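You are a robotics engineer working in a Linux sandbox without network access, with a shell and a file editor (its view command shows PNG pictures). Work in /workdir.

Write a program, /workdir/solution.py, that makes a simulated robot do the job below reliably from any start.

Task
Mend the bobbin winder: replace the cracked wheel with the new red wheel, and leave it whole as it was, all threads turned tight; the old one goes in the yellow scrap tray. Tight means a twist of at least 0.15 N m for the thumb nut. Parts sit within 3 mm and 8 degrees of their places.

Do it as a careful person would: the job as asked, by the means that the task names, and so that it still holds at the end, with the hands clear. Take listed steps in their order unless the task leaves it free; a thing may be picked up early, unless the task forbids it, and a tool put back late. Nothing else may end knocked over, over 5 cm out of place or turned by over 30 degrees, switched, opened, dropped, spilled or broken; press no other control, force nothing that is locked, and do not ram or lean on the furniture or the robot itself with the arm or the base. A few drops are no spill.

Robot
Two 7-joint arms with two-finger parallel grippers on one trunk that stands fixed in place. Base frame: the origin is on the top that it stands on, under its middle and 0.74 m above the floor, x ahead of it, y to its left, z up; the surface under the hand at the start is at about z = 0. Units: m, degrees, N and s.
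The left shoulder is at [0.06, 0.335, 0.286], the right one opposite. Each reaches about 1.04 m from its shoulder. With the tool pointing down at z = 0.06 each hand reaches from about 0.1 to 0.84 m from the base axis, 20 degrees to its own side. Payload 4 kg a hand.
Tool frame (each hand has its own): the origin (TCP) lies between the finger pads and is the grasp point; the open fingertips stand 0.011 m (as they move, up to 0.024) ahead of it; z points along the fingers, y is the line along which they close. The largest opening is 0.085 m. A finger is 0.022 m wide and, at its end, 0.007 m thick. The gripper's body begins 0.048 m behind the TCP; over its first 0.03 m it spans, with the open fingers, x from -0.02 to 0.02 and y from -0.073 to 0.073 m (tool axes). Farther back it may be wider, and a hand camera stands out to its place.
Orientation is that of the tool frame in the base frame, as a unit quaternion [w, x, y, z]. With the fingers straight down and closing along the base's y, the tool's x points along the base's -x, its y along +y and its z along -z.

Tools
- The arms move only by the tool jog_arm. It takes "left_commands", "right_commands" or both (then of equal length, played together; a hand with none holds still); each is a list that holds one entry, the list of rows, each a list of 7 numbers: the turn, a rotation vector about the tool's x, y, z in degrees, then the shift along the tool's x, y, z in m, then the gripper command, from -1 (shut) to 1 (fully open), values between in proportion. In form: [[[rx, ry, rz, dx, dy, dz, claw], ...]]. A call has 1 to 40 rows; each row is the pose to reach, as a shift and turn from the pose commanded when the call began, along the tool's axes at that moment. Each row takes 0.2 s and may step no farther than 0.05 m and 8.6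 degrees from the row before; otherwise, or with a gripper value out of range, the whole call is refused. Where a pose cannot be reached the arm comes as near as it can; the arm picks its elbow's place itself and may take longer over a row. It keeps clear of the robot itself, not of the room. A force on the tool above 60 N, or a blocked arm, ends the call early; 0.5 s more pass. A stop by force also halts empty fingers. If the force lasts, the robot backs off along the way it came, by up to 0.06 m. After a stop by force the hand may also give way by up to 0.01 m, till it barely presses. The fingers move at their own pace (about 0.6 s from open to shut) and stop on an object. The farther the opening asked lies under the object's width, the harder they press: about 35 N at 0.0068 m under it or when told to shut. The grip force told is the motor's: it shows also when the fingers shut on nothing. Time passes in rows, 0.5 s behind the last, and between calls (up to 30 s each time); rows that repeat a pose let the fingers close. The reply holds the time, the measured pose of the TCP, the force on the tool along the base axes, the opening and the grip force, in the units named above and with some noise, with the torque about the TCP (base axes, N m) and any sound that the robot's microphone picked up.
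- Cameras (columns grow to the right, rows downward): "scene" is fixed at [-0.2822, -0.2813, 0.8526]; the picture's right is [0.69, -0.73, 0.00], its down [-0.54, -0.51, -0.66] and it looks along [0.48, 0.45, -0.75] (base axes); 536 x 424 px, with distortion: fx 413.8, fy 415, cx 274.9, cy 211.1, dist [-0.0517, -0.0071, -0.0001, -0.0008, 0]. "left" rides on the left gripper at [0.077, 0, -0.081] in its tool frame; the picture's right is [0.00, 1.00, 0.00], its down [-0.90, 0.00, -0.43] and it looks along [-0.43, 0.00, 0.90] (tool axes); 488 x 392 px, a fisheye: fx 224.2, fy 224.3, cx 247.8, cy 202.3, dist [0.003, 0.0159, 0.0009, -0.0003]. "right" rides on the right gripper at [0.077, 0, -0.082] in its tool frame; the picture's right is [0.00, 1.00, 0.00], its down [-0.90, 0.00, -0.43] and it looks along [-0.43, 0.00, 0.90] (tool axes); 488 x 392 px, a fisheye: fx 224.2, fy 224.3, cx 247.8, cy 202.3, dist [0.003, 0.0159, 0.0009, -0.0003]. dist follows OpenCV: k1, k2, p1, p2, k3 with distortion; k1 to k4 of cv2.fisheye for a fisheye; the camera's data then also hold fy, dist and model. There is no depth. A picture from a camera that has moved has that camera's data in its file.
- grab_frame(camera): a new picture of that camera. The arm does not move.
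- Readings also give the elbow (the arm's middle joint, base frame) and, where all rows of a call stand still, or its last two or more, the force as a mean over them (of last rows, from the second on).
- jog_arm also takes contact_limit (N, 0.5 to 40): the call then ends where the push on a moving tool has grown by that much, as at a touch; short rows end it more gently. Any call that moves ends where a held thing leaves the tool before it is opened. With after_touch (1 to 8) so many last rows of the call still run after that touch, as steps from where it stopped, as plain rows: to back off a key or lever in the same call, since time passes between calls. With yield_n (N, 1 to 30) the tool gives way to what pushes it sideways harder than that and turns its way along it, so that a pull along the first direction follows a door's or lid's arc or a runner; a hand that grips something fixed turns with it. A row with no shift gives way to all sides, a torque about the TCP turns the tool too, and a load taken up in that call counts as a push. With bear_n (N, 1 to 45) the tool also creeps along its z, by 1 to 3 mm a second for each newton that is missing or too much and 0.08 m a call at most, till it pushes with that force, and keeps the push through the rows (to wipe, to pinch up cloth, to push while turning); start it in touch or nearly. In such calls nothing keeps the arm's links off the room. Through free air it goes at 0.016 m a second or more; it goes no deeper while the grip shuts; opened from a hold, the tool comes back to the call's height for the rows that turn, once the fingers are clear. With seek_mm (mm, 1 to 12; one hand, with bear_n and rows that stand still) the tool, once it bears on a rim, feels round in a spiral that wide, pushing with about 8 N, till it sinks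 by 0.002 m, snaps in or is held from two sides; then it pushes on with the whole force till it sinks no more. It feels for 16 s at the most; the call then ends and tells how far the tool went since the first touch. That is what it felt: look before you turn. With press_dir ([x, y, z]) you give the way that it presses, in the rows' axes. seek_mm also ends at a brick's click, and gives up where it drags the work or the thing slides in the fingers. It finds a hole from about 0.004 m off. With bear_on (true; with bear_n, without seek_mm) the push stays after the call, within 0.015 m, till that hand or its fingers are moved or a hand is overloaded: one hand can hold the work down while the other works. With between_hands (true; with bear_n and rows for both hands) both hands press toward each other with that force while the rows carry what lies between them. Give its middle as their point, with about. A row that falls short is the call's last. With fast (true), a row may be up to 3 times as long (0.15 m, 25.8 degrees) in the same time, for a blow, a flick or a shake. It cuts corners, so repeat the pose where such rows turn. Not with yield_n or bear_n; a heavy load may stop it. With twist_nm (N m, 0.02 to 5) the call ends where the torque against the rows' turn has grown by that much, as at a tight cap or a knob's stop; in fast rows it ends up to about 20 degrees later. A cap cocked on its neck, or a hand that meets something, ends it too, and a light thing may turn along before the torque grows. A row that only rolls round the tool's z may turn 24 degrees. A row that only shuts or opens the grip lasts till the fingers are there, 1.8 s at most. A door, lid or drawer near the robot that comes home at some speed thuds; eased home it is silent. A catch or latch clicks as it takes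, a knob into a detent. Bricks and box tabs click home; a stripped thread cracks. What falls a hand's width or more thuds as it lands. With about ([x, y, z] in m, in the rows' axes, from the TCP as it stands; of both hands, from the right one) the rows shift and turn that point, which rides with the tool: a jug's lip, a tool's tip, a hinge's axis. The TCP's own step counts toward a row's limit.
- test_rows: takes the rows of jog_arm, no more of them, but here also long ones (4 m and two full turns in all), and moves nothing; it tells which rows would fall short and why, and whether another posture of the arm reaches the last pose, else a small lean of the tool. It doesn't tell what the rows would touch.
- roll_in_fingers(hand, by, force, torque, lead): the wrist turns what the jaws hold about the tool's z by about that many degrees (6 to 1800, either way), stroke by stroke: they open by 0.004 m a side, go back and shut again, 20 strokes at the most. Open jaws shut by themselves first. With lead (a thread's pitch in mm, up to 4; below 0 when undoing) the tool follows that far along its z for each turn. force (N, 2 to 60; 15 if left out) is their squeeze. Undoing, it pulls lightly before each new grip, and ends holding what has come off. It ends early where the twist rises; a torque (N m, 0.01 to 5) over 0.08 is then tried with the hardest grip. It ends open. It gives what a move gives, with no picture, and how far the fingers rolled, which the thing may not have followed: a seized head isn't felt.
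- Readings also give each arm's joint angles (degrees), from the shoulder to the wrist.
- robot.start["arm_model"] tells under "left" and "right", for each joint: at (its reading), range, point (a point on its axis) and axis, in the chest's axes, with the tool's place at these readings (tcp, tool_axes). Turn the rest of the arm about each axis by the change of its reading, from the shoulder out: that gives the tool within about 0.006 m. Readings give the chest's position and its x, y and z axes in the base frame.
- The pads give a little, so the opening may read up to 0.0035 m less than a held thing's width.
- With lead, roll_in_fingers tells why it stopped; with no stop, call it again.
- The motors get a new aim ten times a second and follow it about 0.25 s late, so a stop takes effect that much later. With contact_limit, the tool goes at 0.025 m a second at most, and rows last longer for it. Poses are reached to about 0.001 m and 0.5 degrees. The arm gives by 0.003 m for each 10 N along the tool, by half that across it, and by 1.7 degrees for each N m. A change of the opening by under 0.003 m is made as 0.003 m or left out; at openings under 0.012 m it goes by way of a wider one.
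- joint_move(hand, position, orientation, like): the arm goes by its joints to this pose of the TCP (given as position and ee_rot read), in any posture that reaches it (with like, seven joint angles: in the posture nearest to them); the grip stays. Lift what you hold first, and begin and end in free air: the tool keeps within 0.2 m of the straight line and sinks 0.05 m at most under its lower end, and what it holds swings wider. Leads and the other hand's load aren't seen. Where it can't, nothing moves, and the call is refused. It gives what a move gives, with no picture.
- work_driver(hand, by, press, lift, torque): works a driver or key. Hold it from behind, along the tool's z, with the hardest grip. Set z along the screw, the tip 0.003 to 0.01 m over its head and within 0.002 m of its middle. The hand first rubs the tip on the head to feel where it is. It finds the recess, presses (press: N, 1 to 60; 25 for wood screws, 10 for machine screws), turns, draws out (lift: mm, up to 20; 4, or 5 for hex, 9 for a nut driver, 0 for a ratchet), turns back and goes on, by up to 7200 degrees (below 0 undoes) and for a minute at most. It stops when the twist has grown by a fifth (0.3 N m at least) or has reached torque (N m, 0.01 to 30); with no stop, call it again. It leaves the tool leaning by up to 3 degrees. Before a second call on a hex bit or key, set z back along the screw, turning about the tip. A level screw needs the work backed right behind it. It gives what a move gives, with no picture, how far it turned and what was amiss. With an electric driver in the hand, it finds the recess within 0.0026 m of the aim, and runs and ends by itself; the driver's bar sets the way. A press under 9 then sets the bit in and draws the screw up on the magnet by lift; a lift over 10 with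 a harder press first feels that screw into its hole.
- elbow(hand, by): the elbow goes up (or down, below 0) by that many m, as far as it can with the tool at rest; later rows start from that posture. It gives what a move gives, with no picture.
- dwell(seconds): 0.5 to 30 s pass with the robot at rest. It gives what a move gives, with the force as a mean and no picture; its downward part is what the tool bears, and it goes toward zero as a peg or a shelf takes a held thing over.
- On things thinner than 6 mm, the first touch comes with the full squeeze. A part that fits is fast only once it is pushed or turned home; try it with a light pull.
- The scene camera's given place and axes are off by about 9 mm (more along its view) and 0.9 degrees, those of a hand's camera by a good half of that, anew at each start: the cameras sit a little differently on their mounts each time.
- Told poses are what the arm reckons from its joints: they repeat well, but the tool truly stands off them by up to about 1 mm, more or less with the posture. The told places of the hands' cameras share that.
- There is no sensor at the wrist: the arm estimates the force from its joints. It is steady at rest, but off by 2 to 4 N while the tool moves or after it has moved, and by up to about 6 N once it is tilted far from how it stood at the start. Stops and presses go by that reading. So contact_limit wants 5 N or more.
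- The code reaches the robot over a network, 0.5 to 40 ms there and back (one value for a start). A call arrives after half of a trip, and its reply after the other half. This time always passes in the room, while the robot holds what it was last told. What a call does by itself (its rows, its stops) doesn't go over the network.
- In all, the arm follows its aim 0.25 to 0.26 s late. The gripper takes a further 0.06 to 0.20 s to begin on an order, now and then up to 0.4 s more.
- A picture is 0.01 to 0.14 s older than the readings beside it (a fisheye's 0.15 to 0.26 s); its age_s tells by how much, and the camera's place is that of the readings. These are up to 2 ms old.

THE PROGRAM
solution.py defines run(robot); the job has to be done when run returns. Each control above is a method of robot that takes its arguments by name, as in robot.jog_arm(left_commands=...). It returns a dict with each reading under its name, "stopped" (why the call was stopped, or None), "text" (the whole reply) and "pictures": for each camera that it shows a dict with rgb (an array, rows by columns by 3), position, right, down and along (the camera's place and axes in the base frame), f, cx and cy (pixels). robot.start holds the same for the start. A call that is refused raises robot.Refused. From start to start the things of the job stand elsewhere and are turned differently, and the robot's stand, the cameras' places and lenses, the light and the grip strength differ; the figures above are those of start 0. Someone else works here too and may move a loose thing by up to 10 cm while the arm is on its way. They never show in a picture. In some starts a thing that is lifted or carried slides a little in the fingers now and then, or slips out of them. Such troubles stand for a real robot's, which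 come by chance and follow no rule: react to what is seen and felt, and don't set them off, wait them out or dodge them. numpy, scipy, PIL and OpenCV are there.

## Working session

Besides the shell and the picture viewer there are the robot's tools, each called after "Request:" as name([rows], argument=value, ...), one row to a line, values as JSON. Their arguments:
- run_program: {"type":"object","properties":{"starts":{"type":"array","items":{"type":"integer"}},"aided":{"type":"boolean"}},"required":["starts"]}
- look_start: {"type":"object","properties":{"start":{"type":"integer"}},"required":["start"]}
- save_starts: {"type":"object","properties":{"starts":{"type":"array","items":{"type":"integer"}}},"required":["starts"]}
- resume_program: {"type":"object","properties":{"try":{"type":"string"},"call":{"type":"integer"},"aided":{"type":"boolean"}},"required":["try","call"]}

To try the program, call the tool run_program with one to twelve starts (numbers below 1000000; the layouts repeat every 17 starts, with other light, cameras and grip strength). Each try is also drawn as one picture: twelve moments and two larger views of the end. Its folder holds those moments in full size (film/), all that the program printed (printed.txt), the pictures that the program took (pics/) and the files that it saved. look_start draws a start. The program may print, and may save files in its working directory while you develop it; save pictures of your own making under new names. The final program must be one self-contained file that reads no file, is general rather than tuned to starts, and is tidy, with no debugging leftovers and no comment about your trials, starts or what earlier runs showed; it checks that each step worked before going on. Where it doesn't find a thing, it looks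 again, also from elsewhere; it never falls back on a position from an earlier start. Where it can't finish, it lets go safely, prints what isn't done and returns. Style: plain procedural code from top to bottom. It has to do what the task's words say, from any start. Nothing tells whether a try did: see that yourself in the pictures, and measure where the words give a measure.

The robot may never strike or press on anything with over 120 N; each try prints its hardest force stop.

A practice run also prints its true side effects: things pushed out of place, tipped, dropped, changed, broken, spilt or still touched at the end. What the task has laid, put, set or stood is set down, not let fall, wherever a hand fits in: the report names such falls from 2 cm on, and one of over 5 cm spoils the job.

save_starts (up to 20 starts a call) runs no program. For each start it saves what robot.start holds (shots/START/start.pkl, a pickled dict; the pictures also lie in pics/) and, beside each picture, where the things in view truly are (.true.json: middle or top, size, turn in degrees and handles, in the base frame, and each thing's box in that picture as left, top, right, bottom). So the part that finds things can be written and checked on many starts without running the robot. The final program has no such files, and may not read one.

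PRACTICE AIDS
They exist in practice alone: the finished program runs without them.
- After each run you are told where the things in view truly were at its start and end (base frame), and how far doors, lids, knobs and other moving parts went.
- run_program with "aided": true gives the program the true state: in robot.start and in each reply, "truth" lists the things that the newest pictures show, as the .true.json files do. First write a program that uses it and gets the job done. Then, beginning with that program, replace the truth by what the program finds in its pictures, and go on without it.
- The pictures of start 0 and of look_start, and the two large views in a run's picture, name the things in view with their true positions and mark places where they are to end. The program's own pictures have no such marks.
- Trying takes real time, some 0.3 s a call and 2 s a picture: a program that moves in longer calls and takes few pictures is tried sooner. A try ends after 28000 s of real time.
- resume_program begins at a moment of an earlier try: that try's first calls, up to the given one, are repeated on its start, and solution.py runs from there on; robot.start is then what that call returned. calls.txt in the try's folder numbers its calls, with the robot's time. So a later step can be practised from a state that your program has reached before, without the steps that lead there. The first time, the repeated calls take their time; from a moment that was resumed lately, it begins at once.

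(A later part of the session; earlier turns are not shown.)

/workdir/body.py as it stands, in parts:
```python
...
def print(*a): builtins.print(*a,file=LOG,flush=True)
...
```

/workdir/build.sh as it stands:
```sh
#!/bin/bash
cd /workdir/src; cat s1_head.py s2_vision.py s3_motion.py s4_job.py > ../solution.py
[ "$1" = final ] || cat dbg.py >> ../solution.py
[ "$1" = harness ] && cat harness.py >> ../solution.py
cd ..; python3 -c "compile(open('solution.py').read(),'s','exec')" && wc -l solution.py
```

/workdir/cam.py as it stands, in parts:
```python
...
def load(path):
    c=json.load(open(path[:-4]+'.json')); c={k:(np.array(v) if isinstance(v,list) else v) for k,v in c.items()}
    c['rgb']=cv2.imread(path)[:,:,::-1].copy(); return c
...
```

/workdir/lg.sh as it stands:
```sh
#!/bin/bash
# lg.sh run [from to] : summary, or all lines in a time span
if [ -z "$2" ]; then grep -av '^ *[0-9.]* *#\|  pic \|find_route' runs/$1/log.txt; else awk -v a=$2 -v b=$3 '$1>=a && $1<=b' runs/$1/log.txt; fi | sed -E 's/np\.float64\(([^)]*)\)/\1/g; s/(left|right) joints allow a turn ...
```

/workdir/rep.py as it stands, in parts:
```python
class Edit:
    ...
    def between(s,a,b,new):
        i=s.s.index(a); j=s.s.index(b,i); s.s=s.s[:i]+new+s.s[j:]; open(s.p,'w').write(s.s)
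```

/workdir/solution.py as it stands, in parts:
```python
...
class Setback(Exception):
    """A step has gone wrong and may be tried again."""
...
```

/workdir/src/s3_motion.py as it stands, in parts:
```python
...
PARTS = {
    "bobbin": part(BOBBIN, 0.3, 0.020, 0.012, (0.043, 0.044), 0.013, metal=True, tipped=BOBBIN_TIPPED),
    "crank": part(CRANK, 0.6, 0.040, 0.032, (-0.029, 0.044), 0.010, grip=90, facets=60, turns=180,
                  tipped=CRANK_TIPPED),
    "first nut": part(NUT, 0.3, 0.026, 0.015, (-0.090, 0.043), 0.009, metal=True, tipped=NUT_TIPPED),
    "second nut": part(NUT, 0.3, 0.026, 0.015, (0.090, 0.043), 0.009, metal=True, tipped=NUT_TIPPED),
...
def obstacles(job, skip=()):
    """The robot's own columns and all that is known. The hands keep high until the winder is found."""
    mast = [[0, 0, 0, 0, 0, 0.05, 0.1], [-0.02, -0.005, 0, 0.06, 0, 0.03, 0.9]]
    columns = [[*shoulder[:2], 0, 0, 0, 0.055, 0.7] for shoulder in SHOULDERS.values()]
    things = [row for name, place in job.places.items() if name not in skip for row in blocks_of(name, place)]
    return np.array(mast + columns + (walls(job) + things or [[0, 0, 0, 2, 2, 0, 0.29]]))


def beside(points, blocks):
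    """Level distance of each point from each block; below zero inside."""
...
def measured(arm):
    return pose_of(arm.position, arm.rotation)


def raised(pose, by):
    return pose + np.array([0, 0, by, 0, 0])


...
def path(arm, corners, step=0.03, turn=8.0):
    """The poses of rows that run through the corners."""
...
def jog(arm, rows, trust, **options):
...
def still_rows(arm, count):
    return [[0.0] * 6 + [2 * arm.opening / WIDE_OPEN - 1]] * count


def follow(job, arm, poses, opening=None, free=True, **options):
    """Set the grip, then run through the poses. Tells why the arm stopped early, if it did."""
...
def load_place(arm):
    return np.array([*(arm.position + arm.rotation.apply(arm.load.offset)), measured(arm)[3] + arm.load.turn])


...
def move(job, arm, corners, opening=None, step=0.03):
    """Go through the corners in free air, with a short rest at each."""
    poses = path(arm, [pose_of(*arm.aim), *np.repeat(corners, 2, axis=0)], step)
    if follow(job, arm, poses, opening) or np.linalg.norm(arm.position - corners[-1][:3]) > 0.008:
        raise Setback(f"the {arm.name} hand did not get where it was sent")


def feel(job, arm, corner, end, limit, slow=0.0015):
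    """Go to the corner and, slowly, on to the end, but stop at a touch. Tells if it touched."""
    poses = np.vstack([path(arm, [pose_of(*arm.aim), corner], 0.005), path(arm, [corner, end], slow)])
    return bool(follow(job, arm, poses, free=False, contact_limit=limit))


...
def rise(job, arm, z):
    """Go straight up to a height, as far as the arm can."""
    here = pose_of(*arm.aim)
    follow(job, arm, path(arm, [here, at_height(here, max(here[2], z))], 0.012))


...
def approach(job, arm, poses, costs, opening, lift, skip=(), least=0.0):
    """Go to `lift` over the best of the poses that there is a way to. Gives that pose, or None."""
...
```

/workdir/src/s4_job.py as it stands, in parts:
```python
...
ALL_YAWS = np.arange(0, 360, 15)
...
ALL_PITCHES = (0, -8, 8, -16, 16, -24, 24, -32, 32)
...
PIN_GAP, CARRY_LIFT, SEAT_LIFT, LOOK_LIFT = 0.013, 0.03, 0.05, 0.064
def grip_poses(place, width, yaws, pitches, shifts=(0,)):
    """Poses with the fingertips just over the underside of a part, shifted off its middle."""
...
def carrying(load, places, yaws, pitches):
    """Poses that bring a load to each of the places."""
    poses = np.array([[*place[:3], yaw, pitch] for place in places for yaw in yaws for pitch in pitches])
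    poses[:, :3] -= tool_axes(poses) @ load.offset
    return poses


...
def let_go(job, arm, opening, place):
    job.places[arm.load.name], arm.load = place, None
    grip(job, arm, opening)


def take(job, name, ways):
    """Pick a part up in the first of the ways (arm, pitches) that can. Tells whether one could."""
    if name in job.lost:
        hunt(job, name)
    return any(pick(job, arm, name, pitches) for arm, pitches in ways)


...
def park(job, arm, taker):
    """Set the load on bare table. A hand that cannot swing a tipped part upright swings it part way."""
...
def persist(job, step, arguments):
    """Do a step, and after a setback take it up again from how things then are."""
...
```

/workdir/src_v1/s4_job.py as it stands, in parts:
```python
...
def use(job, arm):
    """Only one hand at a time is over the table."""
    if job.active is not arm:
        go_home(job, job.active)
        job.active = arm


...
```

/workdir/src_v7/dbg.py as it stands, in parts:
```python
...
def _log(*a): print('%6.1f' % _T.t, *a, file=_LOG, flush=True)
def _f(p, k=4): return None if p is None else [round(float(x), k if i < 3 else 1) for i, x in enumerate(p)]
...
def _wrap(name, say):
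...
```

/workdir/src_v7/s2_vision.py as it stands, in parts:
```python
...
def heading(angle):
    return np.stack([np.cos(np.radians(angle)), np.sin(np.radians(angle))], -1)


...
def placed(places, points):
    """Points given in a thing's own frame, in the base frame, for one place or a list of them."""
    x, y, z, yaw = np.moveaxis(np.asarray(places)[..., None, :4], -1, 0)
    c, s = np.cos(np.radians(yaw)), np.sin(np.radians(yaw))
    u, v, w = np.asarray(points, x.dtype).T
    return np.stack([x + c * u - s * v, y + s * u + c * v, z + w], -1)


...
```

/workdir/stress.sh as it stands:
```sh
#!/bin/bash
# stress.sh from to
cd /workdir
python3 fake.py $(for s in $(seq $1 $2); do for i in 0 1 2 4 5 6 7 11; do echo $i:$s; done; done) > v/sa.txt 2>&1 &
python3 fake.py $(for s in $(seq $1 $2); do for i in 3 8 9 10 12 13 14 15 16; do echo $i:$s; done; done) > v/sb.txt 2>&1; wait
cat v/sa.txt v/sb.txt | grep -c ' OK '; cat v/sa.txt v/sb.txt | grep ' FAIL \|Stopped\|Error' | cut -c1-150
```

```bash
cd /workdir; echo leant $(cat runs/035*/log.txt | grep -ac leant); for s in 3 11; do echo "--- $s"; W=200 ./lg.sh 035_start$s | awk '/===== _cycles/{f=1} f' | grep -a 'DROPPED\|RESULT\|hold\|!!\|search_all\|approach.*None' | awk '{k=$2 $3 $4; if (k!=p) print; p=k}' | head -$([ $s = 3 ] && echo 7 || echo 46) | cut -c1-150; done
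```

```text
leant 0
--- 3
 355.9 hold cover [-0.8 -0.  25. ] pitch 0.0 -> 0 
 359.4 DROPPED cover route [0.1856, 0.1581, 0.026, -89.8] from z 0.095
 366.2 search_all ('cover', 0, [0.2489, 0.165, 0.0, -89.4], 0.52, 'TRUE [0.25, 0.166] z[0.0, 0.009] yaw -90.0 tilt 0 d=[-1.1, -1.0]') cpu 2.9
 366.2 approach right None 
 372.5 approach left None 
 382.6 search_all ('cover', 0, [0.2495, 0.1649, 0.0016, -89.3], 0.53, 'TRUE [0.25, 0.166] z[0.0, 0.009] yaw -90.0 tilt 0 d=[-0.5, -1.1]') cpu 3.2
 382.6 approach right None 
--- 11
 380.7 hold cover [-0.2 -0.  25. ] pitch 0.0 -> 0 
 386.7 DROPPED cover route [0.2286, -0.2521, 0.026, -45.3] from z 0.095
 395.3 search_all ('cover', 0, [0.2062, -0.2182, 0.0264, -73.4], 0.46, 'TRUE [0.208, -0.218] z[0.025, 0.036] yaw -73.0 tilt 0 d=[-1.8, -0.2]') cpu 29.
 431.8 hold cover [-0.4 -0.  25.3] pitch 0.0 -> 0 askew
 443.5 !! Setback the left hand did not get where it was sent in move
 459.4 search_all ('cover', 0, [0.0238, -0.1929, 0.0, -116.8], 0.53, 'TRUE [0.026, -0.193] z[0.0, 0.009] yaw -116.0 tilt 0 d=[-2.2, 0.1]') cpu 3.2
 470.5 hold cover [-0.5  0.  25.2] pitch 0.0 -> 0 
 479.4 RESULT cover route setbacks 2 took 93 TRUE [0.02, -0.193] z[0.0, 0.009] yaw -120.0 tilt 0 d=[-1.4, 0.1]
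 485.5 hold cover [-0.2  0.  24.8] pitch 0.0 -> 0 
 492.8 DROPPED cover route [0.2116, -0.2375, 0.026, -61.1] from z 0.102
 501.5 search_all ('cover', 0, [0.1652, -0.2196, 0.0095, -145.0], 0.23, 'TRUE [0.171, -0.223] z[0.0, 0.053] yaw -148.0 tilt 21 d=[-5.8, 3.4]') cpu 29.
 501.5 approach left None 
 539.9 hold cover [-24.6   0.   24. ] pitch 16.0 -> 16 askew
 543.7 !! Setback the cover slipped out of the fingers in follow
 561.0 search_all ('cover', 0, [0.1745, -0.2233, 0.021, -133.5], 0.32, 'TRUE [0.177, -0.224] z[0.0, 0.054] yaw -132.0 tilt 23 d=[-2.5, 0.7]') cpu 33.8
 599.4 hold cover [41.9  0.  27. ] pitch 0.0 -> 0 askew
 630.1 search_all ('cover', 0, [0.0264, -0.1564, 0.0, -133.4], 0.52, 'TRUE [0.028, -0.157] z[0.0, 0.009] yaw -133.0 tilt 0 d=[-1.6, 0.6]') cpu 3.5
 642.4 hold cover [-41.9   0.   25.2] pitch 0.0 -> 0 
 651.6 RESULT cover route setbacks 1 took 159 TRUE [0.035, -0.163] z[0.0, 0.009] yaw -120.0 tilt 0 d=[-1.3, 0.1]
 657.6 hold cover [-42.    0.   24.9] pitch 0.0 -> 0 
 666.7 DROPPED cover route [0.0702, -0.1558, 0.0, -37.9] from z 0.111
 681.7 search_all ('cover', 0, [0.0275, -0.1467, 0.0092, -29.3], 0.4, 'TRUE [0.028, -0.146] z[0.0, 0.026] yaw -30.0 tilt 5 d=[-0.5, -0.7]') cpu 3.0
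 694.1 hold cover [-0.3  0.  25. ] pitch 0.0 -> 0 askew
 724.7 search_all ('cover', 0, [0.0191, -0.1908, 0.0, -120.8], 0.52, 'TRUE [0.021, -0.191] z[0.0, 0.009] yaw -120.0 tilt 0 d=[-1.9, 0.2]') cpu 4.0
 738.1 hold cover [ 0.   0.  24.8] pitch 0.0 -> 0 
 747.1 RESULT cover route setbacks 0 took 80 TRUE [0.02, -0.192] z[0.0, 0.009] yaw -120.0 tilt 0 d=[-1.4, 0.2]
 753.3 hold cover [-0.5  0.  24.8] pitch 0.0 -> 0 
 758.1 DROPPED cover route [0.1849, -0.2276, 0.026, -62.4] from z 0.11
 765.0 search_all ('cover', 0, [0.0564, -0.2383, 0.0, -36.1], 0.49, 'TRUE [0.059, -0.239] z[0.0, 0.009] yaw -36.0 tilt 180 d=[-2.6, 0.7]') cpu 2.4
 780.6 hold cover [-42.   -0.   25.2] pitch 0.0 -> 0 askew
 810.6 search_all ('cover', 0, [0.0332, -0.1607, 0.0, 59.3], 0.52, 'TRUE [0.035, -0.162] z[0.0, 0.009] yaw 60.0 tilt 180 d=[-1.8, 1.3]') cpu 3.2
 823.6 hold cover [42.  -0.  24.5] pitch 0.0 -> 0 
 833.2 RESULT cover route setbacks 0 took 75 TRUE [0.035, -0.163] z[0.0, 0.009] yaw 60.0 tilt 180 d=[-1.6, 0.5]
 839.9 hold cover [42.3  0.  25.4] pitch 0.0 -> 0 
 844.3 DROPPED cover route [0.1365, -0.1683, 0.006, -19.7] from z 0.115
 858.8 search_all ('cover', 0, [0.0957, -0.1466, 0.0076, 1.5], 0.48, 'TRUE [0.097, -0.147] z[0.0, 0.023] yaw 2.0 tilt 175 d=[-1.3, 0.4]') cpu 2.3
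 869.1 hold cover [41.9  0.  24.9] pitch 0.0 -> 0 askew
 904.3 search_all ('cover', 0, [0.034, -0.1619, 0.0, -135.4], 0.53, 'TRUE [0.036, -0.162] z[0.0, 0.009] yaw -135.0 tilt 180 d=[-2.0, 0.1]') cpu 3.3
 915.9 hold cover [42.7  0.  24.4] pitch 0.0 -> 0 
 924.8 RESULT cover route setbacks 0 took 80 TRUE [0.036, -0.162] z[0.0, 0.009] yaw -135.0 tilt 180 d=[-1.7, 0.0]
 931.5 hold cover [42.2 -0.  24.5] pitch 0.0 -> 0 
 935.7 DROPPED cover route [0.1813, -0.2137, 0.012, -68.7] from z 0.122
 943.2 search_all ('cover', 0, [0.0819, -0.177, 0.0011, -81.3], 0.51, 'TRUE [0.084, -0.177] z[0.0, 0.009] yaw -81.0 tilt 0 d=[-2.1, -0.0]') cpu 2.3
 954.2 hold cover [21.  -0.  25.3] pitch 0.0 -> 0 askew
 987.8 search_all ('cover', 0, [0.0329, -0.1773, 0.0, 59.3], 0.52, 'TRUE [0.035, -0.178] z[0.0, 0.009] yaw 60.0 tilt 0 d=[-2.1, 0.7]') cpu 3.1
1003.7 hold cover [21.3 -0.  24.3] pitch 0.0 -> 0 
```

```bash
cd /workdir && W=210 ./lg.sh 035_start11 431 460 | grep -av search_ | head -24; python3 - <<'EOF'
import pickle,sys
sys.path.insert(0,'.')
recs=pickle.load(open('runs/035_start11/recs.pkl','rb'))
T={int(l.split()[0]):l.split()[1] for l in open('runs/035_start11/calls.txt')}
prev=None
for r in recs:
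    n=sorted((tuple(t['centre']) for t in r['truth'] if t['name'] in('thumb nut','crank wheel') and not t.get('old')))
    if n!=prev and float(T[r['call']])>370: print(T[r['call']],n)
    prev=n
EOF
```

```text
 431.8   #203 l jog 1  [0.2059, -0.2187, 0.0517, -73.7, 0.1] w 0.0444 36.6 F [0.9, -0.9, -0.7] el [0.15, 0.02, 0.56]  J[210.0, -200.0]
 431.8 hold cover [-0.4 -0.  25.3] pitch 0.0 -> 0 askew
 434.4   #204 l jog 10 {'contact_limit': 16} [0.2057, -0.2189, 0.0781, -73.7, 0.1] w 0.0444 36.3 F [1.3, -0.9, -2.1] el [0.15, 0.03, 0.57]  J[210.0, -200.0]
 435.7   #205 l jog 4  [0.2056, -0.2189, 0.112, -73.7, 0.1] w 0.0444 36.4 F [1.4, -0.8, -1.8] el [0.14, 0.04, 0.58]  J[210.0, -200.0]
 435.7 find_route [[0.2, -0.218, 0.122, -78.2, 0.1], [0.155, -0.212, 0.121, -73.7, 0.0], [0.073, -0.157, 0.128, -64.6, 0.1], [0.01, -0.162, 0.191, -90.6, 0.0], [0.019, -0.192, 0.086, -120.3, 0.0]] 
 437.1   #207 l jog 2  [0.2002, -0.2179, 0.1219, -78.3, 0.1] w 0.0444 36.7 F [1.9, -0.9, -1.2] el [0.14, 0.05, 0.59]  J[210.0, -210.0]
 438.4   #208 l jog 4  [0.1553, -0.2117, 0.1206, -73.7, 0.2] w 0.0444 36.9 F [1.3, -0.3, -0.9] el [0.12, 0.05, 0.6]  J[40.0, -190.0]
 440.1   #209 l jog 6  [0.0733, -0.1571, 0.1287, -64.7, 0.2] w 0.0444 36.5 F [0.9, -0.4, -1.6] el [0.07, 0.09, 0.63]  J[250.0, -160.0]
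 441.9   #210 l jog 6  [0.0102, -0.1616, 0.1912, 269.5, 0.0] w 0.0444 36.4 F [1.1, 0.5, -2.6] el [0.06, 0.11, 0.65]  J[230.0, -190.0]
 443.5   #211 l jog 6  [0.0188, -0.1916, 0.0859, 239.5, -0.2] w 0.0061 2.1 F [0.8, -0.8, 0.0] el [0.08, 0.04, 0.59] STOP row 6 : the held thing left the toolJ[190.0, -20.0]
 443.5 !! Setback the left hand did not get where it was sent in move
 444.7   #212 l jog 3  [0.0189, -0.1917, 0.1208, 239.5, -0.1] w 0.0 29.4 F [0.4, 0.3, 0.0] el [0.08, 0.06, 0.61]  J[190.0, 0.0]
 444.7 !! Setback the cover slipped out of the fingers in follow
 445.6   #213 l jog 1  [0.019, -0.1916, 0.1195, 239.5, -0.1] w 0.0119 0.0 F [0.7, 0.3, 0.0] el [0.08, 0.06, 0.61]  J[190.0, 0.0]
 446.3   #214 l jog 1  [0.019, -0.1917, 0.1196, 239.5, -0.1] w 0.0119 0.2 F [0.5, 0.4, -0.1] el [0.08, 0.06, 0.61]  J[190.0, 0.0]
 449.7   #216 l jog 10  [0.0988, -0.1115, 0.1602, 180.0, 0.1] w 0.0853 0.0 F [0.5, -0.8, -1.1] el [0.16, 0.14, 0.65]  J[140.0, -300.0]
 450.9   #217 l elb 0 {'by': 0.3} [0.0987, -0.1117, 0.16, 180.1, 0.1] w 0.0853 0.0 F [0.3, -0.1, -1.2] el [0.14, 0.14, 0.65]  left hand out of reach, approached as far as the arm can: row 1
 450.9 approach left [0.0991, -0.1113, 0.16, 180.0, 0.0] 
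 450.9   pic 218 left
 450.9 find_route [[0.086, -0.133, 0.16, -180.0, 0.0], [-0.021, -0.151, 0.16, -90.0, 0.0]] 
 452.1   #220 l jog 2  [0.0861, -0.1328, 0.16, 180.1, 0.1] w 0.0853 0.0 F [0.6, -0.6, -0.4] el [0.13, 0.12, 0.64]  J[140.0, -300.0]
 453.5   #221 l elb 0 {'by': 0.3} [0.0859, -0.1329, 0.16, 180.1, 0.1] w 0.0853 0.0 F [-0.1, -1.2, -0.8] el [0.09, 0.12, 0.65]  left hand out of reach, approached as far as the arm can: row 1
 455.4   #222 l jog 7  [0.0326, -0.1422, 0.16, 225.0, 0.0] w 0.0853 0.1 F [1.6, -0.3, -0.3] el [0.04, 0.12, 0.65]  J[190.0, -150.0]
 457.4   #223 l jog 7  [-0.0213, -0.1512, 0.1592, 269.8, -0.1] w 0.0853 0.1 F [1.5, -0.2, -1.1] el [-0.02, 0.11, 0.64]  J[230.0, -20.0]
376.1 [(-0.01, -0.118, 0.016), (0.096, -0.193, 0.007), (0.186, -0.312, 0.007)]
496.2 [(-0.01, -0.118, 0.016), (0.096, -0.193, 0.007), (0.186, -0.313, 0.007)]
651.6 [(-0.061, -0.153, 0.016), (0.096, -0.193, 0.007), (0.186, -0.313, 0.007)]
674.9 [(-0.061, -0.153, 0.016), (0.096, -0.192, 0.008), (0.186, -0.313, 0.007)]
717.9 [(-0.061, -0.153, 0.016), (0.096, -0.193, 0.007), (0.186, -0.313, 0.007)]
760.5 [(-0.061, -0.153, 0.016), (0.084, -0.21, 0.013), (0.186, -0.313, 0.007)]
938.3 [(-1.199, 0.034, -0.727), (-0.062, -0.151, 0.016), (0.186, -0.313, 0.007)]
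940.9 [(-1.8, 0.089, -0.727), (-0.062, -0.151, 0.016), (0.186, -0.313, 0.007)]
943.2 [(-2.102, 0.119, -0.727), (-0.062, -0.151, 0.016), (0.186, -0.313, 0.007)]
980.6 [(-2.207, 0.129, -0.727), (-0.062, -0.151, 0.016), (0.186, -0.313, 0.007)]
```

```bash
cd /workdir && rm -rf src_v8 && cp -r src src_v8 && cat > /tmp/e5.py <<'EOF'
from rep import Edit
e=Edit('s4_job.py')
e('''def fetch(job, name):''','''def slide_clear(job, arm, name):
    """Press shut fingers on a flat part and slide it away from its neighbours. Tells if it could."""
    use(job, arm)
    thing, place = PARTS[name], job.places[name]
    steps = np.pad(0.025 * heading(ALL_YAWS), ((0, 0), (0, 3)))
    rooms = beside(placed(place + steps[:, :4], thing.rim), obstacles(job, [name])).min(axis=(1, 2))
    poses = grip_poses(place + [0, 0, thing.height, 0], 0, ALL_YAWS, ALL_PITCHES[:5])
    pose = approach(job, arm, poses, 0, 0, CARRY_LIFT, [name], 0.003)
    if pose is None:
        return False
    job.lost.add(name)
    if feel(job, arm, raised(pose, 0.004), raised(pose, -0.008), 6):
        here = measured(arm)
        follow(job, arm, path(arm, [here, here + steps[rooms.argmax()]], 0.003), free=False, bear_n=8)
    rise(job, arm, pose[2] + CARRY_LIFT)
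    return True


def fetch(job, name):''')
e('''(job.helper, ALL_PITCHES)]):
            break
''','''(job.helper, ALL_PITCHES)]):
            if name != "cover" or name in job.seated or not slide_clear(job, job.worker, name):
                break
''')
EOF
PYTHONPATH=. python3 /tmp/e5.py
cat > src/harness.py <<'EOF'


# ================= practice harness: drops the cover close beside the winder (not part of the final program)
def _beside(job):
    arm = job.worker; w = job.places['winder']; rng = np.random.default_rng(int(abs(w[0]) * 1e7))
    for cycle in range(2):
        persist(job, fetch, ('cover',)); load = arm.load
        spots = [[*placed(w, [[u, s * rng.uniform(0.0605, 0.066), 0.034]])[0]] for s in (-1, 1) for u in (0, -0.02, 0.02)]
        others = obstacles(job, ['winder'])
        spots = [p for p in spots if beside(placed([*p, w[3]], PARTS['cover'].rim), others).min() > 0.003]
        pose = approach(job, arm, carrying(load, spots, w[3] - load.turn + np.array([0, 180]), [0]), 0, 0.056, 0.02, least=0.0) if spots else None
        if pose is None: park(job, arm, arm); _log('RESULT no spot'); return
        move(job, arm, [pose], step=0.01); p = load_place(arm); p[2] = 0
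        let_go(job, arm, 0.056, p); jog(arm, still_rows(arm, 3), 0.4); job.lost.add('cover'); rise(job, arm, 0.12); _log('DROPPED', _f(p))
        persist(job, take_off, ('cover',)); _log('RESULT', job.setbacks)
_wrap('slide_clear', lambda r, *a: str(r))
STEPS = STEPS[:6] + [('harness', _beside, ())]
EOF
./build.sh harness; awk 'length>120{print FILENAME": "FNR": "length}' src/s*.py
```

```text
1662 solution.py
```

Request:
run_program(starts=[3,9,0], aided=true)

```text
start 3: the program ran to its end; ended at 485 s after 274 calls; force stops 0; side effects: none; picture: runs/036_start3/film.png
truly, at the start (base frame, m): drive wheel middle [0.185, 0.188, 0.034], turned -90.0 degrees; winding spindle middle [0.185, 0.116, 0.035], turned -90.0 degrees; red wheel middle [0.003, 0.21, 0.006], turned 159.0 degrees; winder cover middle [0.185, 0.159, 0.039], turned -90.0 degrees; crank wheel middle [0.185, 0.188, 0.06], turned -90.0 degrees; orange bobbin middle [0.185, 0.116, 0.05], turned -90.0 degrees; thumb nut middle [0.185, 0.249, 0.05], turned -90.0 degrees; thumb nut middle [0.185, 0.069, 0.05], turned -90.0 degrees; cracked wheel middle [0.185, 0.143, 0.02], turned -90.0 degrees; winder scrap top [0.145, -0.15, 0.004], turned -90.0 degrees; leaflet middle [0.478, 0.202, 0.133], turned -80.0 degrees; yellow scrap tray middle [0.145, -0.15, 0.013], turned -90.0 degrees
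truly, at the end (base frame, m): drive wheel middle [0.185, 0.188, 0.034], turned -90.0 degrees; winding spindle middle [0.185, 0.116, 0.035], turned -90.0 degrees; red wheel middle [0.003, 0.21, 0.006], turned 159.0 degrees; winder cover middle [0.291, 0.159, 0.005], turned -90.0 degrees; crank wheel middle [0.08, 0.189, 0.016], turned -45.0 degrees; orange bobbin middle [0.08, 0.13, 0.006], turned -75.0 degrees; thumb nut middle [0.246, 0.309, 0.007], turned -7.0 degrees; thumb nut middle [0.23, -0.006, 0.007], turned -54.0 degrees; cracked wheel middle [0.185, 0.143, 0.02], turned -90.0 degrees; winder scrap top [0.145, -0.15, 0.004], turned -90.0 degrees; leaflet middle [0.478, 0.202, 0.133], turned -80.0 degrees
The winder is mended and the cracked wheel is in the tray.

start 9: the program ran to its end; ended at 662 s after 392 calls; force stops 0; side effects: none; picture: runs/036_start9/film.png
truly, at the start (base frame, m): drive wheel middle [0.21, -0.231, 0.034], turned -45.0 degrees; red wheel middle [0.246, -0.123, 0.006], turned -38.0 degrees; winder cover middle [0.23, -0.252, 0.039], turned -45.0 degrees; crank wheel middle [0.21, -0.231, 0.06], turned -45.0 degrees; orange bobbin middle [0.261, -0.282, 0.05], turned -45.0 degrees; thumb nut middle [0.167, -0.188, 0.05], turned -45.0 degrees; thumb nut middle [0.294, -0.315, 0.05], turned -45.0 degrees; cracked wheel middle [0.242, -0.263, 0.02], turned -45.0 degrees; winder scrap top [0.421, -0.499, 0.004], turned -45.0 degrees; leaflet middle [0.526, -0.128, 0.133], turned -38.0 degrees; yellow scrap tray middle [0.421, -0.499, 0.013], turned -45.0 degrees
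truly, at the end (base frame, m): drive wheel middle [0.21, -0.231, 0.034], turned -45.0 degrees; winding spindle middle [0.261, -0.282, 0.035], turned -45.0 degrees; red wheel middle [0.246, -0.123, 0.006], turned -38.0 degrees; winder cover middle [0.08, -0.117, 0.005], turned -119.0 degrees; crank wheel middle [0.185, -0.086, 0.016], turned 15.0 degrees; orange bobbin middle [0.335, -0.207, 0.006], turned -45.0 degrees; thumb nut middle [0.289, -0.177, 0.007], turned -14.0 degrees; thumb nut middle [0.185, -0.357, 0.007], turned 3.0 degrees; cracked wheel middle [0.242, -0.263, 0.02], turned -45.0 degrees; winder scrap top [0.421, -0.499, 0.004], turned -45.0 degrees; leaflet middle [0.526, -0.128, 0.133], turned -38.0 degrees; yellow scrap tray middle [0.421, -0.499, 0.013], turned -45.0 degrees
The winder is mended and the cracked wheel is in the tray.

start 0: the program ran to its end; ended at 489 s after 273 calls; force stops 0; side effects: none; picture: runs/036_start0/film.png
truly, at the start (base frame, m): drive wheel middle [0.185, 0.188, 0.034], turned -90.0 degrees; winding spindle middle [0.185, 0.116, 0.035], turned -90.0 degrees; red wheel middle [0.1, 0.186, 0.006], turned -117.0 degrees; winder cover middle [0.185, 0.159, 0.039], turned -90.0 degrees; crank wheel middle [0.185, 0.188, 0.06], turned -90.0 degrees; orange bobbin middle [0.185, 0.116, 0.05], turned -90.0 degrees; thumb nut middle [0.185, 0.249, 0.05], turned -90.0 degrees; thumb nut middle [0.185, 0.069, 0.05], turned -90.0 degrees; cracked wheel middle [0.185, 0.143, 0.02], turned -90.0 degrees; winder scrap top [0.145, -0.15, 0.004], turned -90.0 degrees; leaflet middle [0.5, 0.103, 0.133], turned -87.0 degrees; yellow scrap tray middle [0.145, -0.15, 0.013], turned -90.0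 degrees
truly, at the end (base frame, m): drive wheel middle [0.185, 0.188, 0.034], turned -90.0 degrees; winding spindle middle [0.184, 0.116, 0.036], turned -90.0 degrees; red wheel middle [0.1, 0.186, 0.006], turned -117.0 degrees; winder cover middle [0.289, 0.145, 0.005], turned -90.0 degrees; crank wheel middle [0.26, 0.31, 0.016], turned -45.0 degrees; orange bobbin middle [0.08, 0.115, 0.006], turned -75.0 degrees; thumb nut middle [0.199, 0.354, 0.007], turned 31.0 degrees; thumb nut middle [0.244, 0.009, 0.007], turned -30.0 degrees; cracked wheel middle [0.185, 0.143, 0.02], turned -90.0 degrees; winder scrap top [0.145, -0.15, 0.004], turned -90.0 degrees; leaflet middle [0.5, 0.103, 0.133], turned -87.0 degrees
The winder is mended and the cracked wheel is in the tray.
```

```bash
cd /workdir; echo leant $(cat runs/036*/log.txt | grep -ac leant); for s in 3 9 0; do echo "--- $s"; W=200 ./lg.sh 036_start$s | awk '/===== _beside/{f=1} f' | grep -a 'DROPPED\|RESULT\|!!\|search_all\|slide_clear' | head -14 | cut -c1-130; done; T=$(grep -a slide_clear runs/036_start3/log.txt | head -1 | awk '{print $1}'); W=250 ./lg.sh 036_start3 $(python3 -c "print($T-8,$T)")
```

```text
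leant 0
--- 3
 359.1 DROPPED [0.2487, 0.158, 0.0, 269.7]
 365.6 search_all ('cover', 0, [0.2511, 0.1577, 0.0014, -92.2], 0.52, 'TRUE [0.251, 0.159] z[0.0, 0.009] yaw -92.0 tilt 0 d=[0.1, 
 383.5 slide_clear True 
 391.4 search_all ('cover', 0, [0.2747, 0.1596, 0.0, -94.4], 0.53, 'TRUE [0.275, 0.161] z[0.0, 0.009] yaw -94.0 tilt 0 d=[-0.3, -1
 411.0 RESULT 0
 424.7 DROPPED [0.2491, 0.158, 0.0, 269.7]
 431.8 search_all ('cover', 0, [0.2469, 0.1586, 0.0005, -89.3], 0.54, 'TRUE [0.247, 0.159] z[0.0, 0.009] yaw -89.0 tilt 0 d=[-0.1,
 449.0 slide_clear True 
 460.9 search_all ('cover', 0, [0.2705, 0.1597, 0.0, -88.0], 0.53, 'TRUE [0.27, 0.161] z[0.0, 0.009] yaw -88.0 tilt 0 d=[0.5, -1.3
 480.6 RESULT 0
--- 9
 366.4 DROPPED [0.2005, -0.3103, 0.0, -44.6]
 372.7 search_all ('cover', 0, [0.1982, -0.3123, 0.0, -44.3], 0.49, 'TRUE [0.199, -0.311] z[0.0, 0.009] yaw -44.0 tilt 0 d=[-0.8, 
 392.5 slide_clear True 
 403.8 search_all ('cover', 0, [0.2168, -0.3306, 0.0, -44.3], 0.5, 'TRUE [0.217, -0.33] z[0.0, 0.009] yaw -44.0 tilt 0 d=[-0.2, -0
 422.7 slide_clear True 
 430.0 search_all ('cover', 0, [0.2345, -0.3485, 0.0, -44.2], 0.49, 'TRUE [0.235, -0.348] z[0.0, 0.009] yaw -44.0 tilt 0 d=[-0.5, 
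 501.9 RESULT 0
 518.9 DROPPED [0.1981, -0.3128, 0.0, -45.2]
 525.7 search_all ('cover', 0, [0.1983, -0.314, 0.0, -45.1], 0.48, 'TRUE [0.198, -0.313] z[0.0, 0.009] yaw -45.0 tilt 0 d=[0.3, -1
 545.9 slide_clear True 
 553.4 search_all ('cover', 0, [0.2155, -0.3327, 0.0, -44.8], 0.5, 'TRUE [0.215, -0.332] z[0.0, 0.009] yaw -45.0 tilt 0 d=[0.5, -0
 573.5 slide_clear True 
 582.6 search_all ('cover', 0, [0.2312, -0.351, 0.0005, -44.6], 0.5, 'TRUE [0.232, -0.35] z[0.0, 0.009] yaw -45.0 tilt 0 d=[-0.8, 
 655.8 RESULT 0
--- 0
 362.5 DROPPED [0.2479, 0.1593, 0.0, 270.2]
 369.1 search_all ('cover', 0, [0.246, 0.1594, 0.0, -89.4], 0.49, 'TRUE [0.247, 0.159] z[0.0, 0.009] yaw -90.0 tilt 0 d=[-1.0, 0.4
 387.1 slide_clear True 
 394.6 search_all ('cover', 0, [0.271, 0.1594, 0.0, -88.4], 0.49, 'TRUE [0.272, 0.16] z[0.0, 0.009] yaw -89.0 tilt 0 d=[-1.0, -0.6
 414.5 RESULT 0
 428.6 DROPPED [0.2455, 0.1593, 0.0, -89.6]
 438.6 search_all ('cover', 0, [0.2473, 0.1585, 0.0, -88.7], 0.49, 'TRUE [0.249, 0.159] z[0.0, 0.009] yaw -89.0 tilt 0 d=[-1.7, -0
 456.4 slide_clear True 
 464.6 search_all ('cover', 0, [0.2738, 0.159, 0.0, -89.5], 0.46, 'TRUE [0.274, 0.159] z[0.0, 0.009] yaw -90.0 tilt 0 d=[-0.2, 0.0
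 484.6 RESULT 0
 376.3   #195 r jog 12  [0.2505, 0.1573, 0.0664, 90.2, -0.3] w 0.0 21.3 F [0.7, -0.3, 0.1] el [0.19, -0.07, 0.59]  J[240.0, -200.0]
 376.3 approach right [0.2511, 0.1577, 0.0371, 90.0, 0.0] 
 380.1   #196 r jog 15 {'contact_limit': 6} [0.2518, 0.1577, 0.0324, 90.2, -0.3] w 0.0 20.9 F [0.1, -0.8, 1.4] el [0.2, -0.05, 0.57] STOP row 15 : touchJ[240.0, -200.0]
 382.4   #197 r jog 9 {'bear_n': 8} [0.2762, 0.1595, 0.0323, 90.1, 0.2] w 0.0 16.2 F [-1.8, 1.4, 7.6] el [0.21, -0.05, 0.56]  J[240.0, -190.0]
 383.5   #198 r jog 3  [0.2765, 0.1577, 0.0625, 90.1, -0.0] w 0.0 21.4 F [0.5, -0.6, -0.2] el [0.2, -0.07, 0.58]  J[240.0, -190.0]
 383.5 slide_clear True 
```

```bash
cd /workdir && cat > /tmp/e6.py <<'EOF'
from rep import Edit
e=Edit('s4_job.py')
e('''    """Press shut fingers on a flat part and slide it away from its neighbours. Tells if it could."""
    use(job, arm)
    thing, place = PARTS[name], job.places[name]
''','''    """Press shut fingers on a part that lies flat on the table with no room to grip it, and slide
    it away from its neighbours. Tells whether the hand got to it."""
    thing, place = PARTS[name], job.places[name]
    if place[2] > 0.003 or thing.height > 0.02 or job.tilts.get(name):
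        return False
    use(job, arm)
''')
e.between('''    for _ in range(7):
        arm = job.active''','''    raise Setback(f"the {name} could not be brought''','''    ways = [(job.worker, [0]), (job.worker, ALL_PITCHES), (job.helper, ALL_PITCHES)]
    for _ in range(7):
        arm = job.active
        if arm.load and arm is job.worker and not arm.load.pitch and not arm.load.askew:
            return
        if arm.load:
            park(job, arm, job.worker)
        elif not (take(job, name, ways) or slide_clear(job, job.worker, name)):
            break
''')
EOF
PYTHONPATH=. python3 /tmp/e6.py; ./build.sh final; awk 'length>120{print FILENAME": "FNR": "length}' src/s*.py; python3 -m pyflakes solution.py 2>&1 | head; time ./stress.sh 4 6; diff src_v5/s4_job.py src/s4_job.py | grep '^>' | cut -c3- | head -150
```

```text
1558 solution.py
python3.13: No module named pyflakes
50
2 4 FAIL t 649 cpu 8/18 pics 44 gap (-0.0076, 'put_back', [0.167, -0.392, 0.026, -81.504, -32.0]) downs ['lbob', 'lcra', 'lfir', 'lsec', 'lcov', 'lcra
     Stopped because the cover was not between the fingers. Not done: fit the cover; fit the first nut; fit the second nut; fit the crank; fit the bob
    more setbacks there have been, the better a sighting has to be to end the search. A small part
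    may be half hidden, so a faint sighting is worth a try; a big thing has to show plainly."""
    faintest = 0.15 if THINGS[name].length else -0.15
        if best[1] > np.clip(0.08 + 0.03 * job.setbacks, faintest, 0.2):
    if best[1] < faintest:
    """Go over the best grip on a part. Gives its pose, or None. Where no proper grip fits a small
    part that has gone astray, any grip will do to get it into the open."""
    elif tilt:
        pitches = ALL_PITCHES
    turns = ALL_YAWS if name in job.lost and not thing.length else ALL_YAWS[ALL_YAWS % facets == 0]
    turn, _, share = grid(turns, pitches, shares).T
    yaws = place[3] - (0 if tilt else job.turns[name]) + turns
    poses = grip_poses(place, thing.width, yaws, pitches, shares * thing.shape.radius)
    costs = 2 * abs(share) + 25 * (turn % facets > 0)
        costs += abs(wrap(turn)) / 30
def held_square(arm, name):
    return abs(arm.width - PARTS[name].width) < 0.004


def feel_down(job, arm, pose):


def close_on(job, arm, name, pose, opening):
    """Feel down round a part and grip it. Fingers that land on a neighbour try a step to each side."""
    move(job, arm, [raised(pose, 0.025)])
    feel_down(job, arm, pose)
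    for step in (0.005, -0.005, 0):
        if name in job.lost and arm.position[2] > pose[2] + 0.003:
            over, aside = raised(measured(arm), 0.004), pose + [*(step * heading(pose[3])), 0, 0, 0]
            feel(job, arm, over, at_height(aside, over[2]), 8, 0.003)
            feel_down(job, arm, aside)
    if arm.opening or not (arm.width > EMPTY if name in job.lost else held_square(arm, name)):
    askew = name in job.lost and (heaped or tilt > 0 or not held_square(arm, name))
        job.blocked += blocks_of(name, place)
    blocks = np.vstack([obstacles(job), *job.taken, *job.blocked, *kept])
    """Set the load on bare table. A hand that cannot swing a tipped part upright swings it part way."""
    for load.pitch in load.pitch * np.array([1, 0.85, 0.7, 0.4, 0] if load.askew else [1]):
        poses, costs = parking_poses(job, arm, load, taker)
        pose = approach(job, arm, poses, costs, PARTS[load.name].width + 0.016, CARRY_LIFT + load.droop, least=0.008)
        if pose is not None:
            break
    else:
        raise NoRoom(f"there is no room to set the {load.name} down")
def slide_clear(job, arm, name):
    """Press shut fingers on a part that lies flat on the table with no room to grip it, and slide
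    it away from its neighbours. Tells whether the hand got to it."""
    thing, place = PARTS[name], job.places[name]
    if place[2] > 0.003 or thing.height > 0.02 or job.tilts.get(name):
        return False
    use(job, arm)
    steps = np.pad(0.025 * heading(ALL_YAWS), ((0, 0), (0, 3)))
    rooms = beside(placed(place + steps[:, :4], thing.rim), obstacles(job, [name])).min(axis=(1, 2))
    poses = grip_poses(place + [0, 0, thing.height, 0], 0, ALL_YAWS, ALL_PITCHES[:5])
    pose = approach(job, arm, poses, 0, 0, CARRY_LIFT, [name], 0.003)
    if pose is None:
        return False
    job.lost.add(name)
    if feel(job, arm, raised(pose, 0.004), raised(pose, -0.008), 6):
        here = measured(arm)
        follow(job, arm, path(arm, [here, here + steps[rooms.argmax()]], 0.003), free=False, bear_n=8)
    rise(job, arm, pose[2] + CARRY_LIFT)
    return True


    ways = [(job.worker, [0]), (job.worker, ALL_PITCHES), (job.helper, ALL_PITCHES)]
        elif not (take(job, name, ways) or slide_clear(job, job.worker, name)):
    if not held_square(arm, name):
    """Set a part aside. A cover that finds no room goes back on its pins while room is made."""
    try:
        park(job, job.worker, job.worker)
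    except NoRoom:
        if name == "cover":
            put_on(job, job.worker, name)
            make_room(job, name)
        raise


def make_room(job, name):
    """Look where the loose parts are now, and move those that lie on the spot kept for a part."""
    loose = [other for other in PARTS if other not in job.seated]
    for other in loose:
        hunt(job, other)
    job.blocked.clear()
    for other in loose:
        if name in job.reserved and beside(job.places[other], job.reserved[name])[0] < PARTS[other].width / 2 + 0.025:
            persist(job, take_off, (other,))
        raise_elbow(job, arm, 0.02)
def lower_and_let_go(job, arm):
    here = measured(arm)
    if feel(job, arm, here, at_height(here, 0.01), 8, 0.004):
        let_go(job, arm, arm.width + 0.012, load_place(arm))
        rise(job, arm, arm.position[2] + SEAT_LIFT)


                   lambda: arm.load and lower_and_let_go(job, arm),
        taken=[], blocked=[], reserved={}, bare=None, setbacks=0, chance=np.random.default_rng(0))
real	5m58.298s
user	10m26.850s
sys	0m36.821s
```

```bash
cd /workdir && python3 fake.py -v 2:4 2>&1 | cut -c1-200 | tail -42 | head -34
```

```text
set_down left bobbin [  0.08   -0.192   0.027 -45.      0.   ]
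set_down left crank [   0.14    -0.102    0.025 -105.       0.   ]
set_down left first nut [  0.02   -0.177   0.027 345.      0.   ]
set_down left second nut [  0.005  -0.117   0.027 300.      0.   ]
set_down left cover [  0.185  -0.357   0.025 300.      0.   ]
  310 MOVED tray [ 0.405 -0.456  0.    39.869]
  310 SETBACK scrap ('cracked wheel',) the tray is not where it was
  310 Setback: the tray is not where it was.
set_down left cracked wheel [  0.125   0.078   0.026 270.      0.   ]
  329 no route 150 left [  0.125   0.078   0.076 -90.      0.   ] [  0.435   0.003   0.37  -41.324   0.   ]
set_down right cracked wheel [  0.405  -0.456   0.03  345.      0.   ]
  404 SLIP cover [  0.16   -0.343   0.    -81.504]
  404 SETBACK put_back ('cover',) the cover slipped out of the fingers
  404 Setback: the cover slipped out of the fingers.
  425 SETBACK put_back ('cover',) the cover was not between the fingers
  425 Setback: the cover was not between the fingers.
  451 SETBACK put_back ('cover',) the cover was not between the fingers
  451 Setback: the cover was not between the fingers.
  477 SETBACK put_back ('cover',) the cover was not between the fingers
  477 Setback: the cover was not between the fingers.
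  504 SETBACK put_back ('cover',) the cover was not between the fingers
  504 Setback: the cover was not between the fingers.
  534 SETBACK put_back ('cover',) the cover was not between the fingers
  534 Setback: the cover was not between the fingers.
  560 SETBACK put_back ('cover',) the cover was not between the fingers
  560 Setback: the cover was not between the fingers.
  586 SETBACK put_back ('cover',) the cover was not between the fingers
  586 Setback: the cover was not between the fingers.
  616 SETBACK put_back ('cover',) the cover was not between the fingers
  616 Setback: the cover was not between the fingers.
  642 SETBACK put_back ('cover',) the cover was not between the fingers
  642 Setback: the cover was not between the fingers.
  649 Stopped because the cover was not between the fingers. Not done: fit the cover; fit the first nut; fit the second nut; fit the crank; fit the bobbin.
2 4 FAIL t 649 cpu 8/18 pics 44 gap (-0.0076, 'put_back', [0.167, -0.392, 0.026, -81.504, -32.0]) downs ['lbob', 'lcra', 'lfir', 'lsec', 'lcov', 'lcra', 'rcra']
```

```bash
cd /workdir && ./build.sh final && rm -rf src_v9 && cp -r src src_v9 && cp solution.py final_v9.py && md5sum solution.py && python3 - <<'EOF'
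import ast,re,collections
s=open('solution.py').read(); t=ast.parse(s)
defs=[n.name for n in t.body if isinstance(n,(ast.FunctionDef,ast.ClassDef))]+[x.id for n in t.body if isinstance(n,ast.Assign) for tg in n.targets for x in ast.walk(tg) if isinstance(x,ast.Name)]
loads=collections.Counter(n.id for n in ast.walk(t) if isinstance(n,ast.Name) and isinstance(n.ctx,ast.Load))
print('unused',[d for d in defs if not loads[d]],'dups',[d for d,c in collections.Counter(defs).items() if c>1])
print(re.findall(r'.*(?:open\(|truth|pickle|debug|harness|TODO|trial).*',s))
EOF
```

```text
1558 solution.py
488e2947f8751291fd2b8da23eb39165  solution.py
unused ['run'] dups []
[]
```

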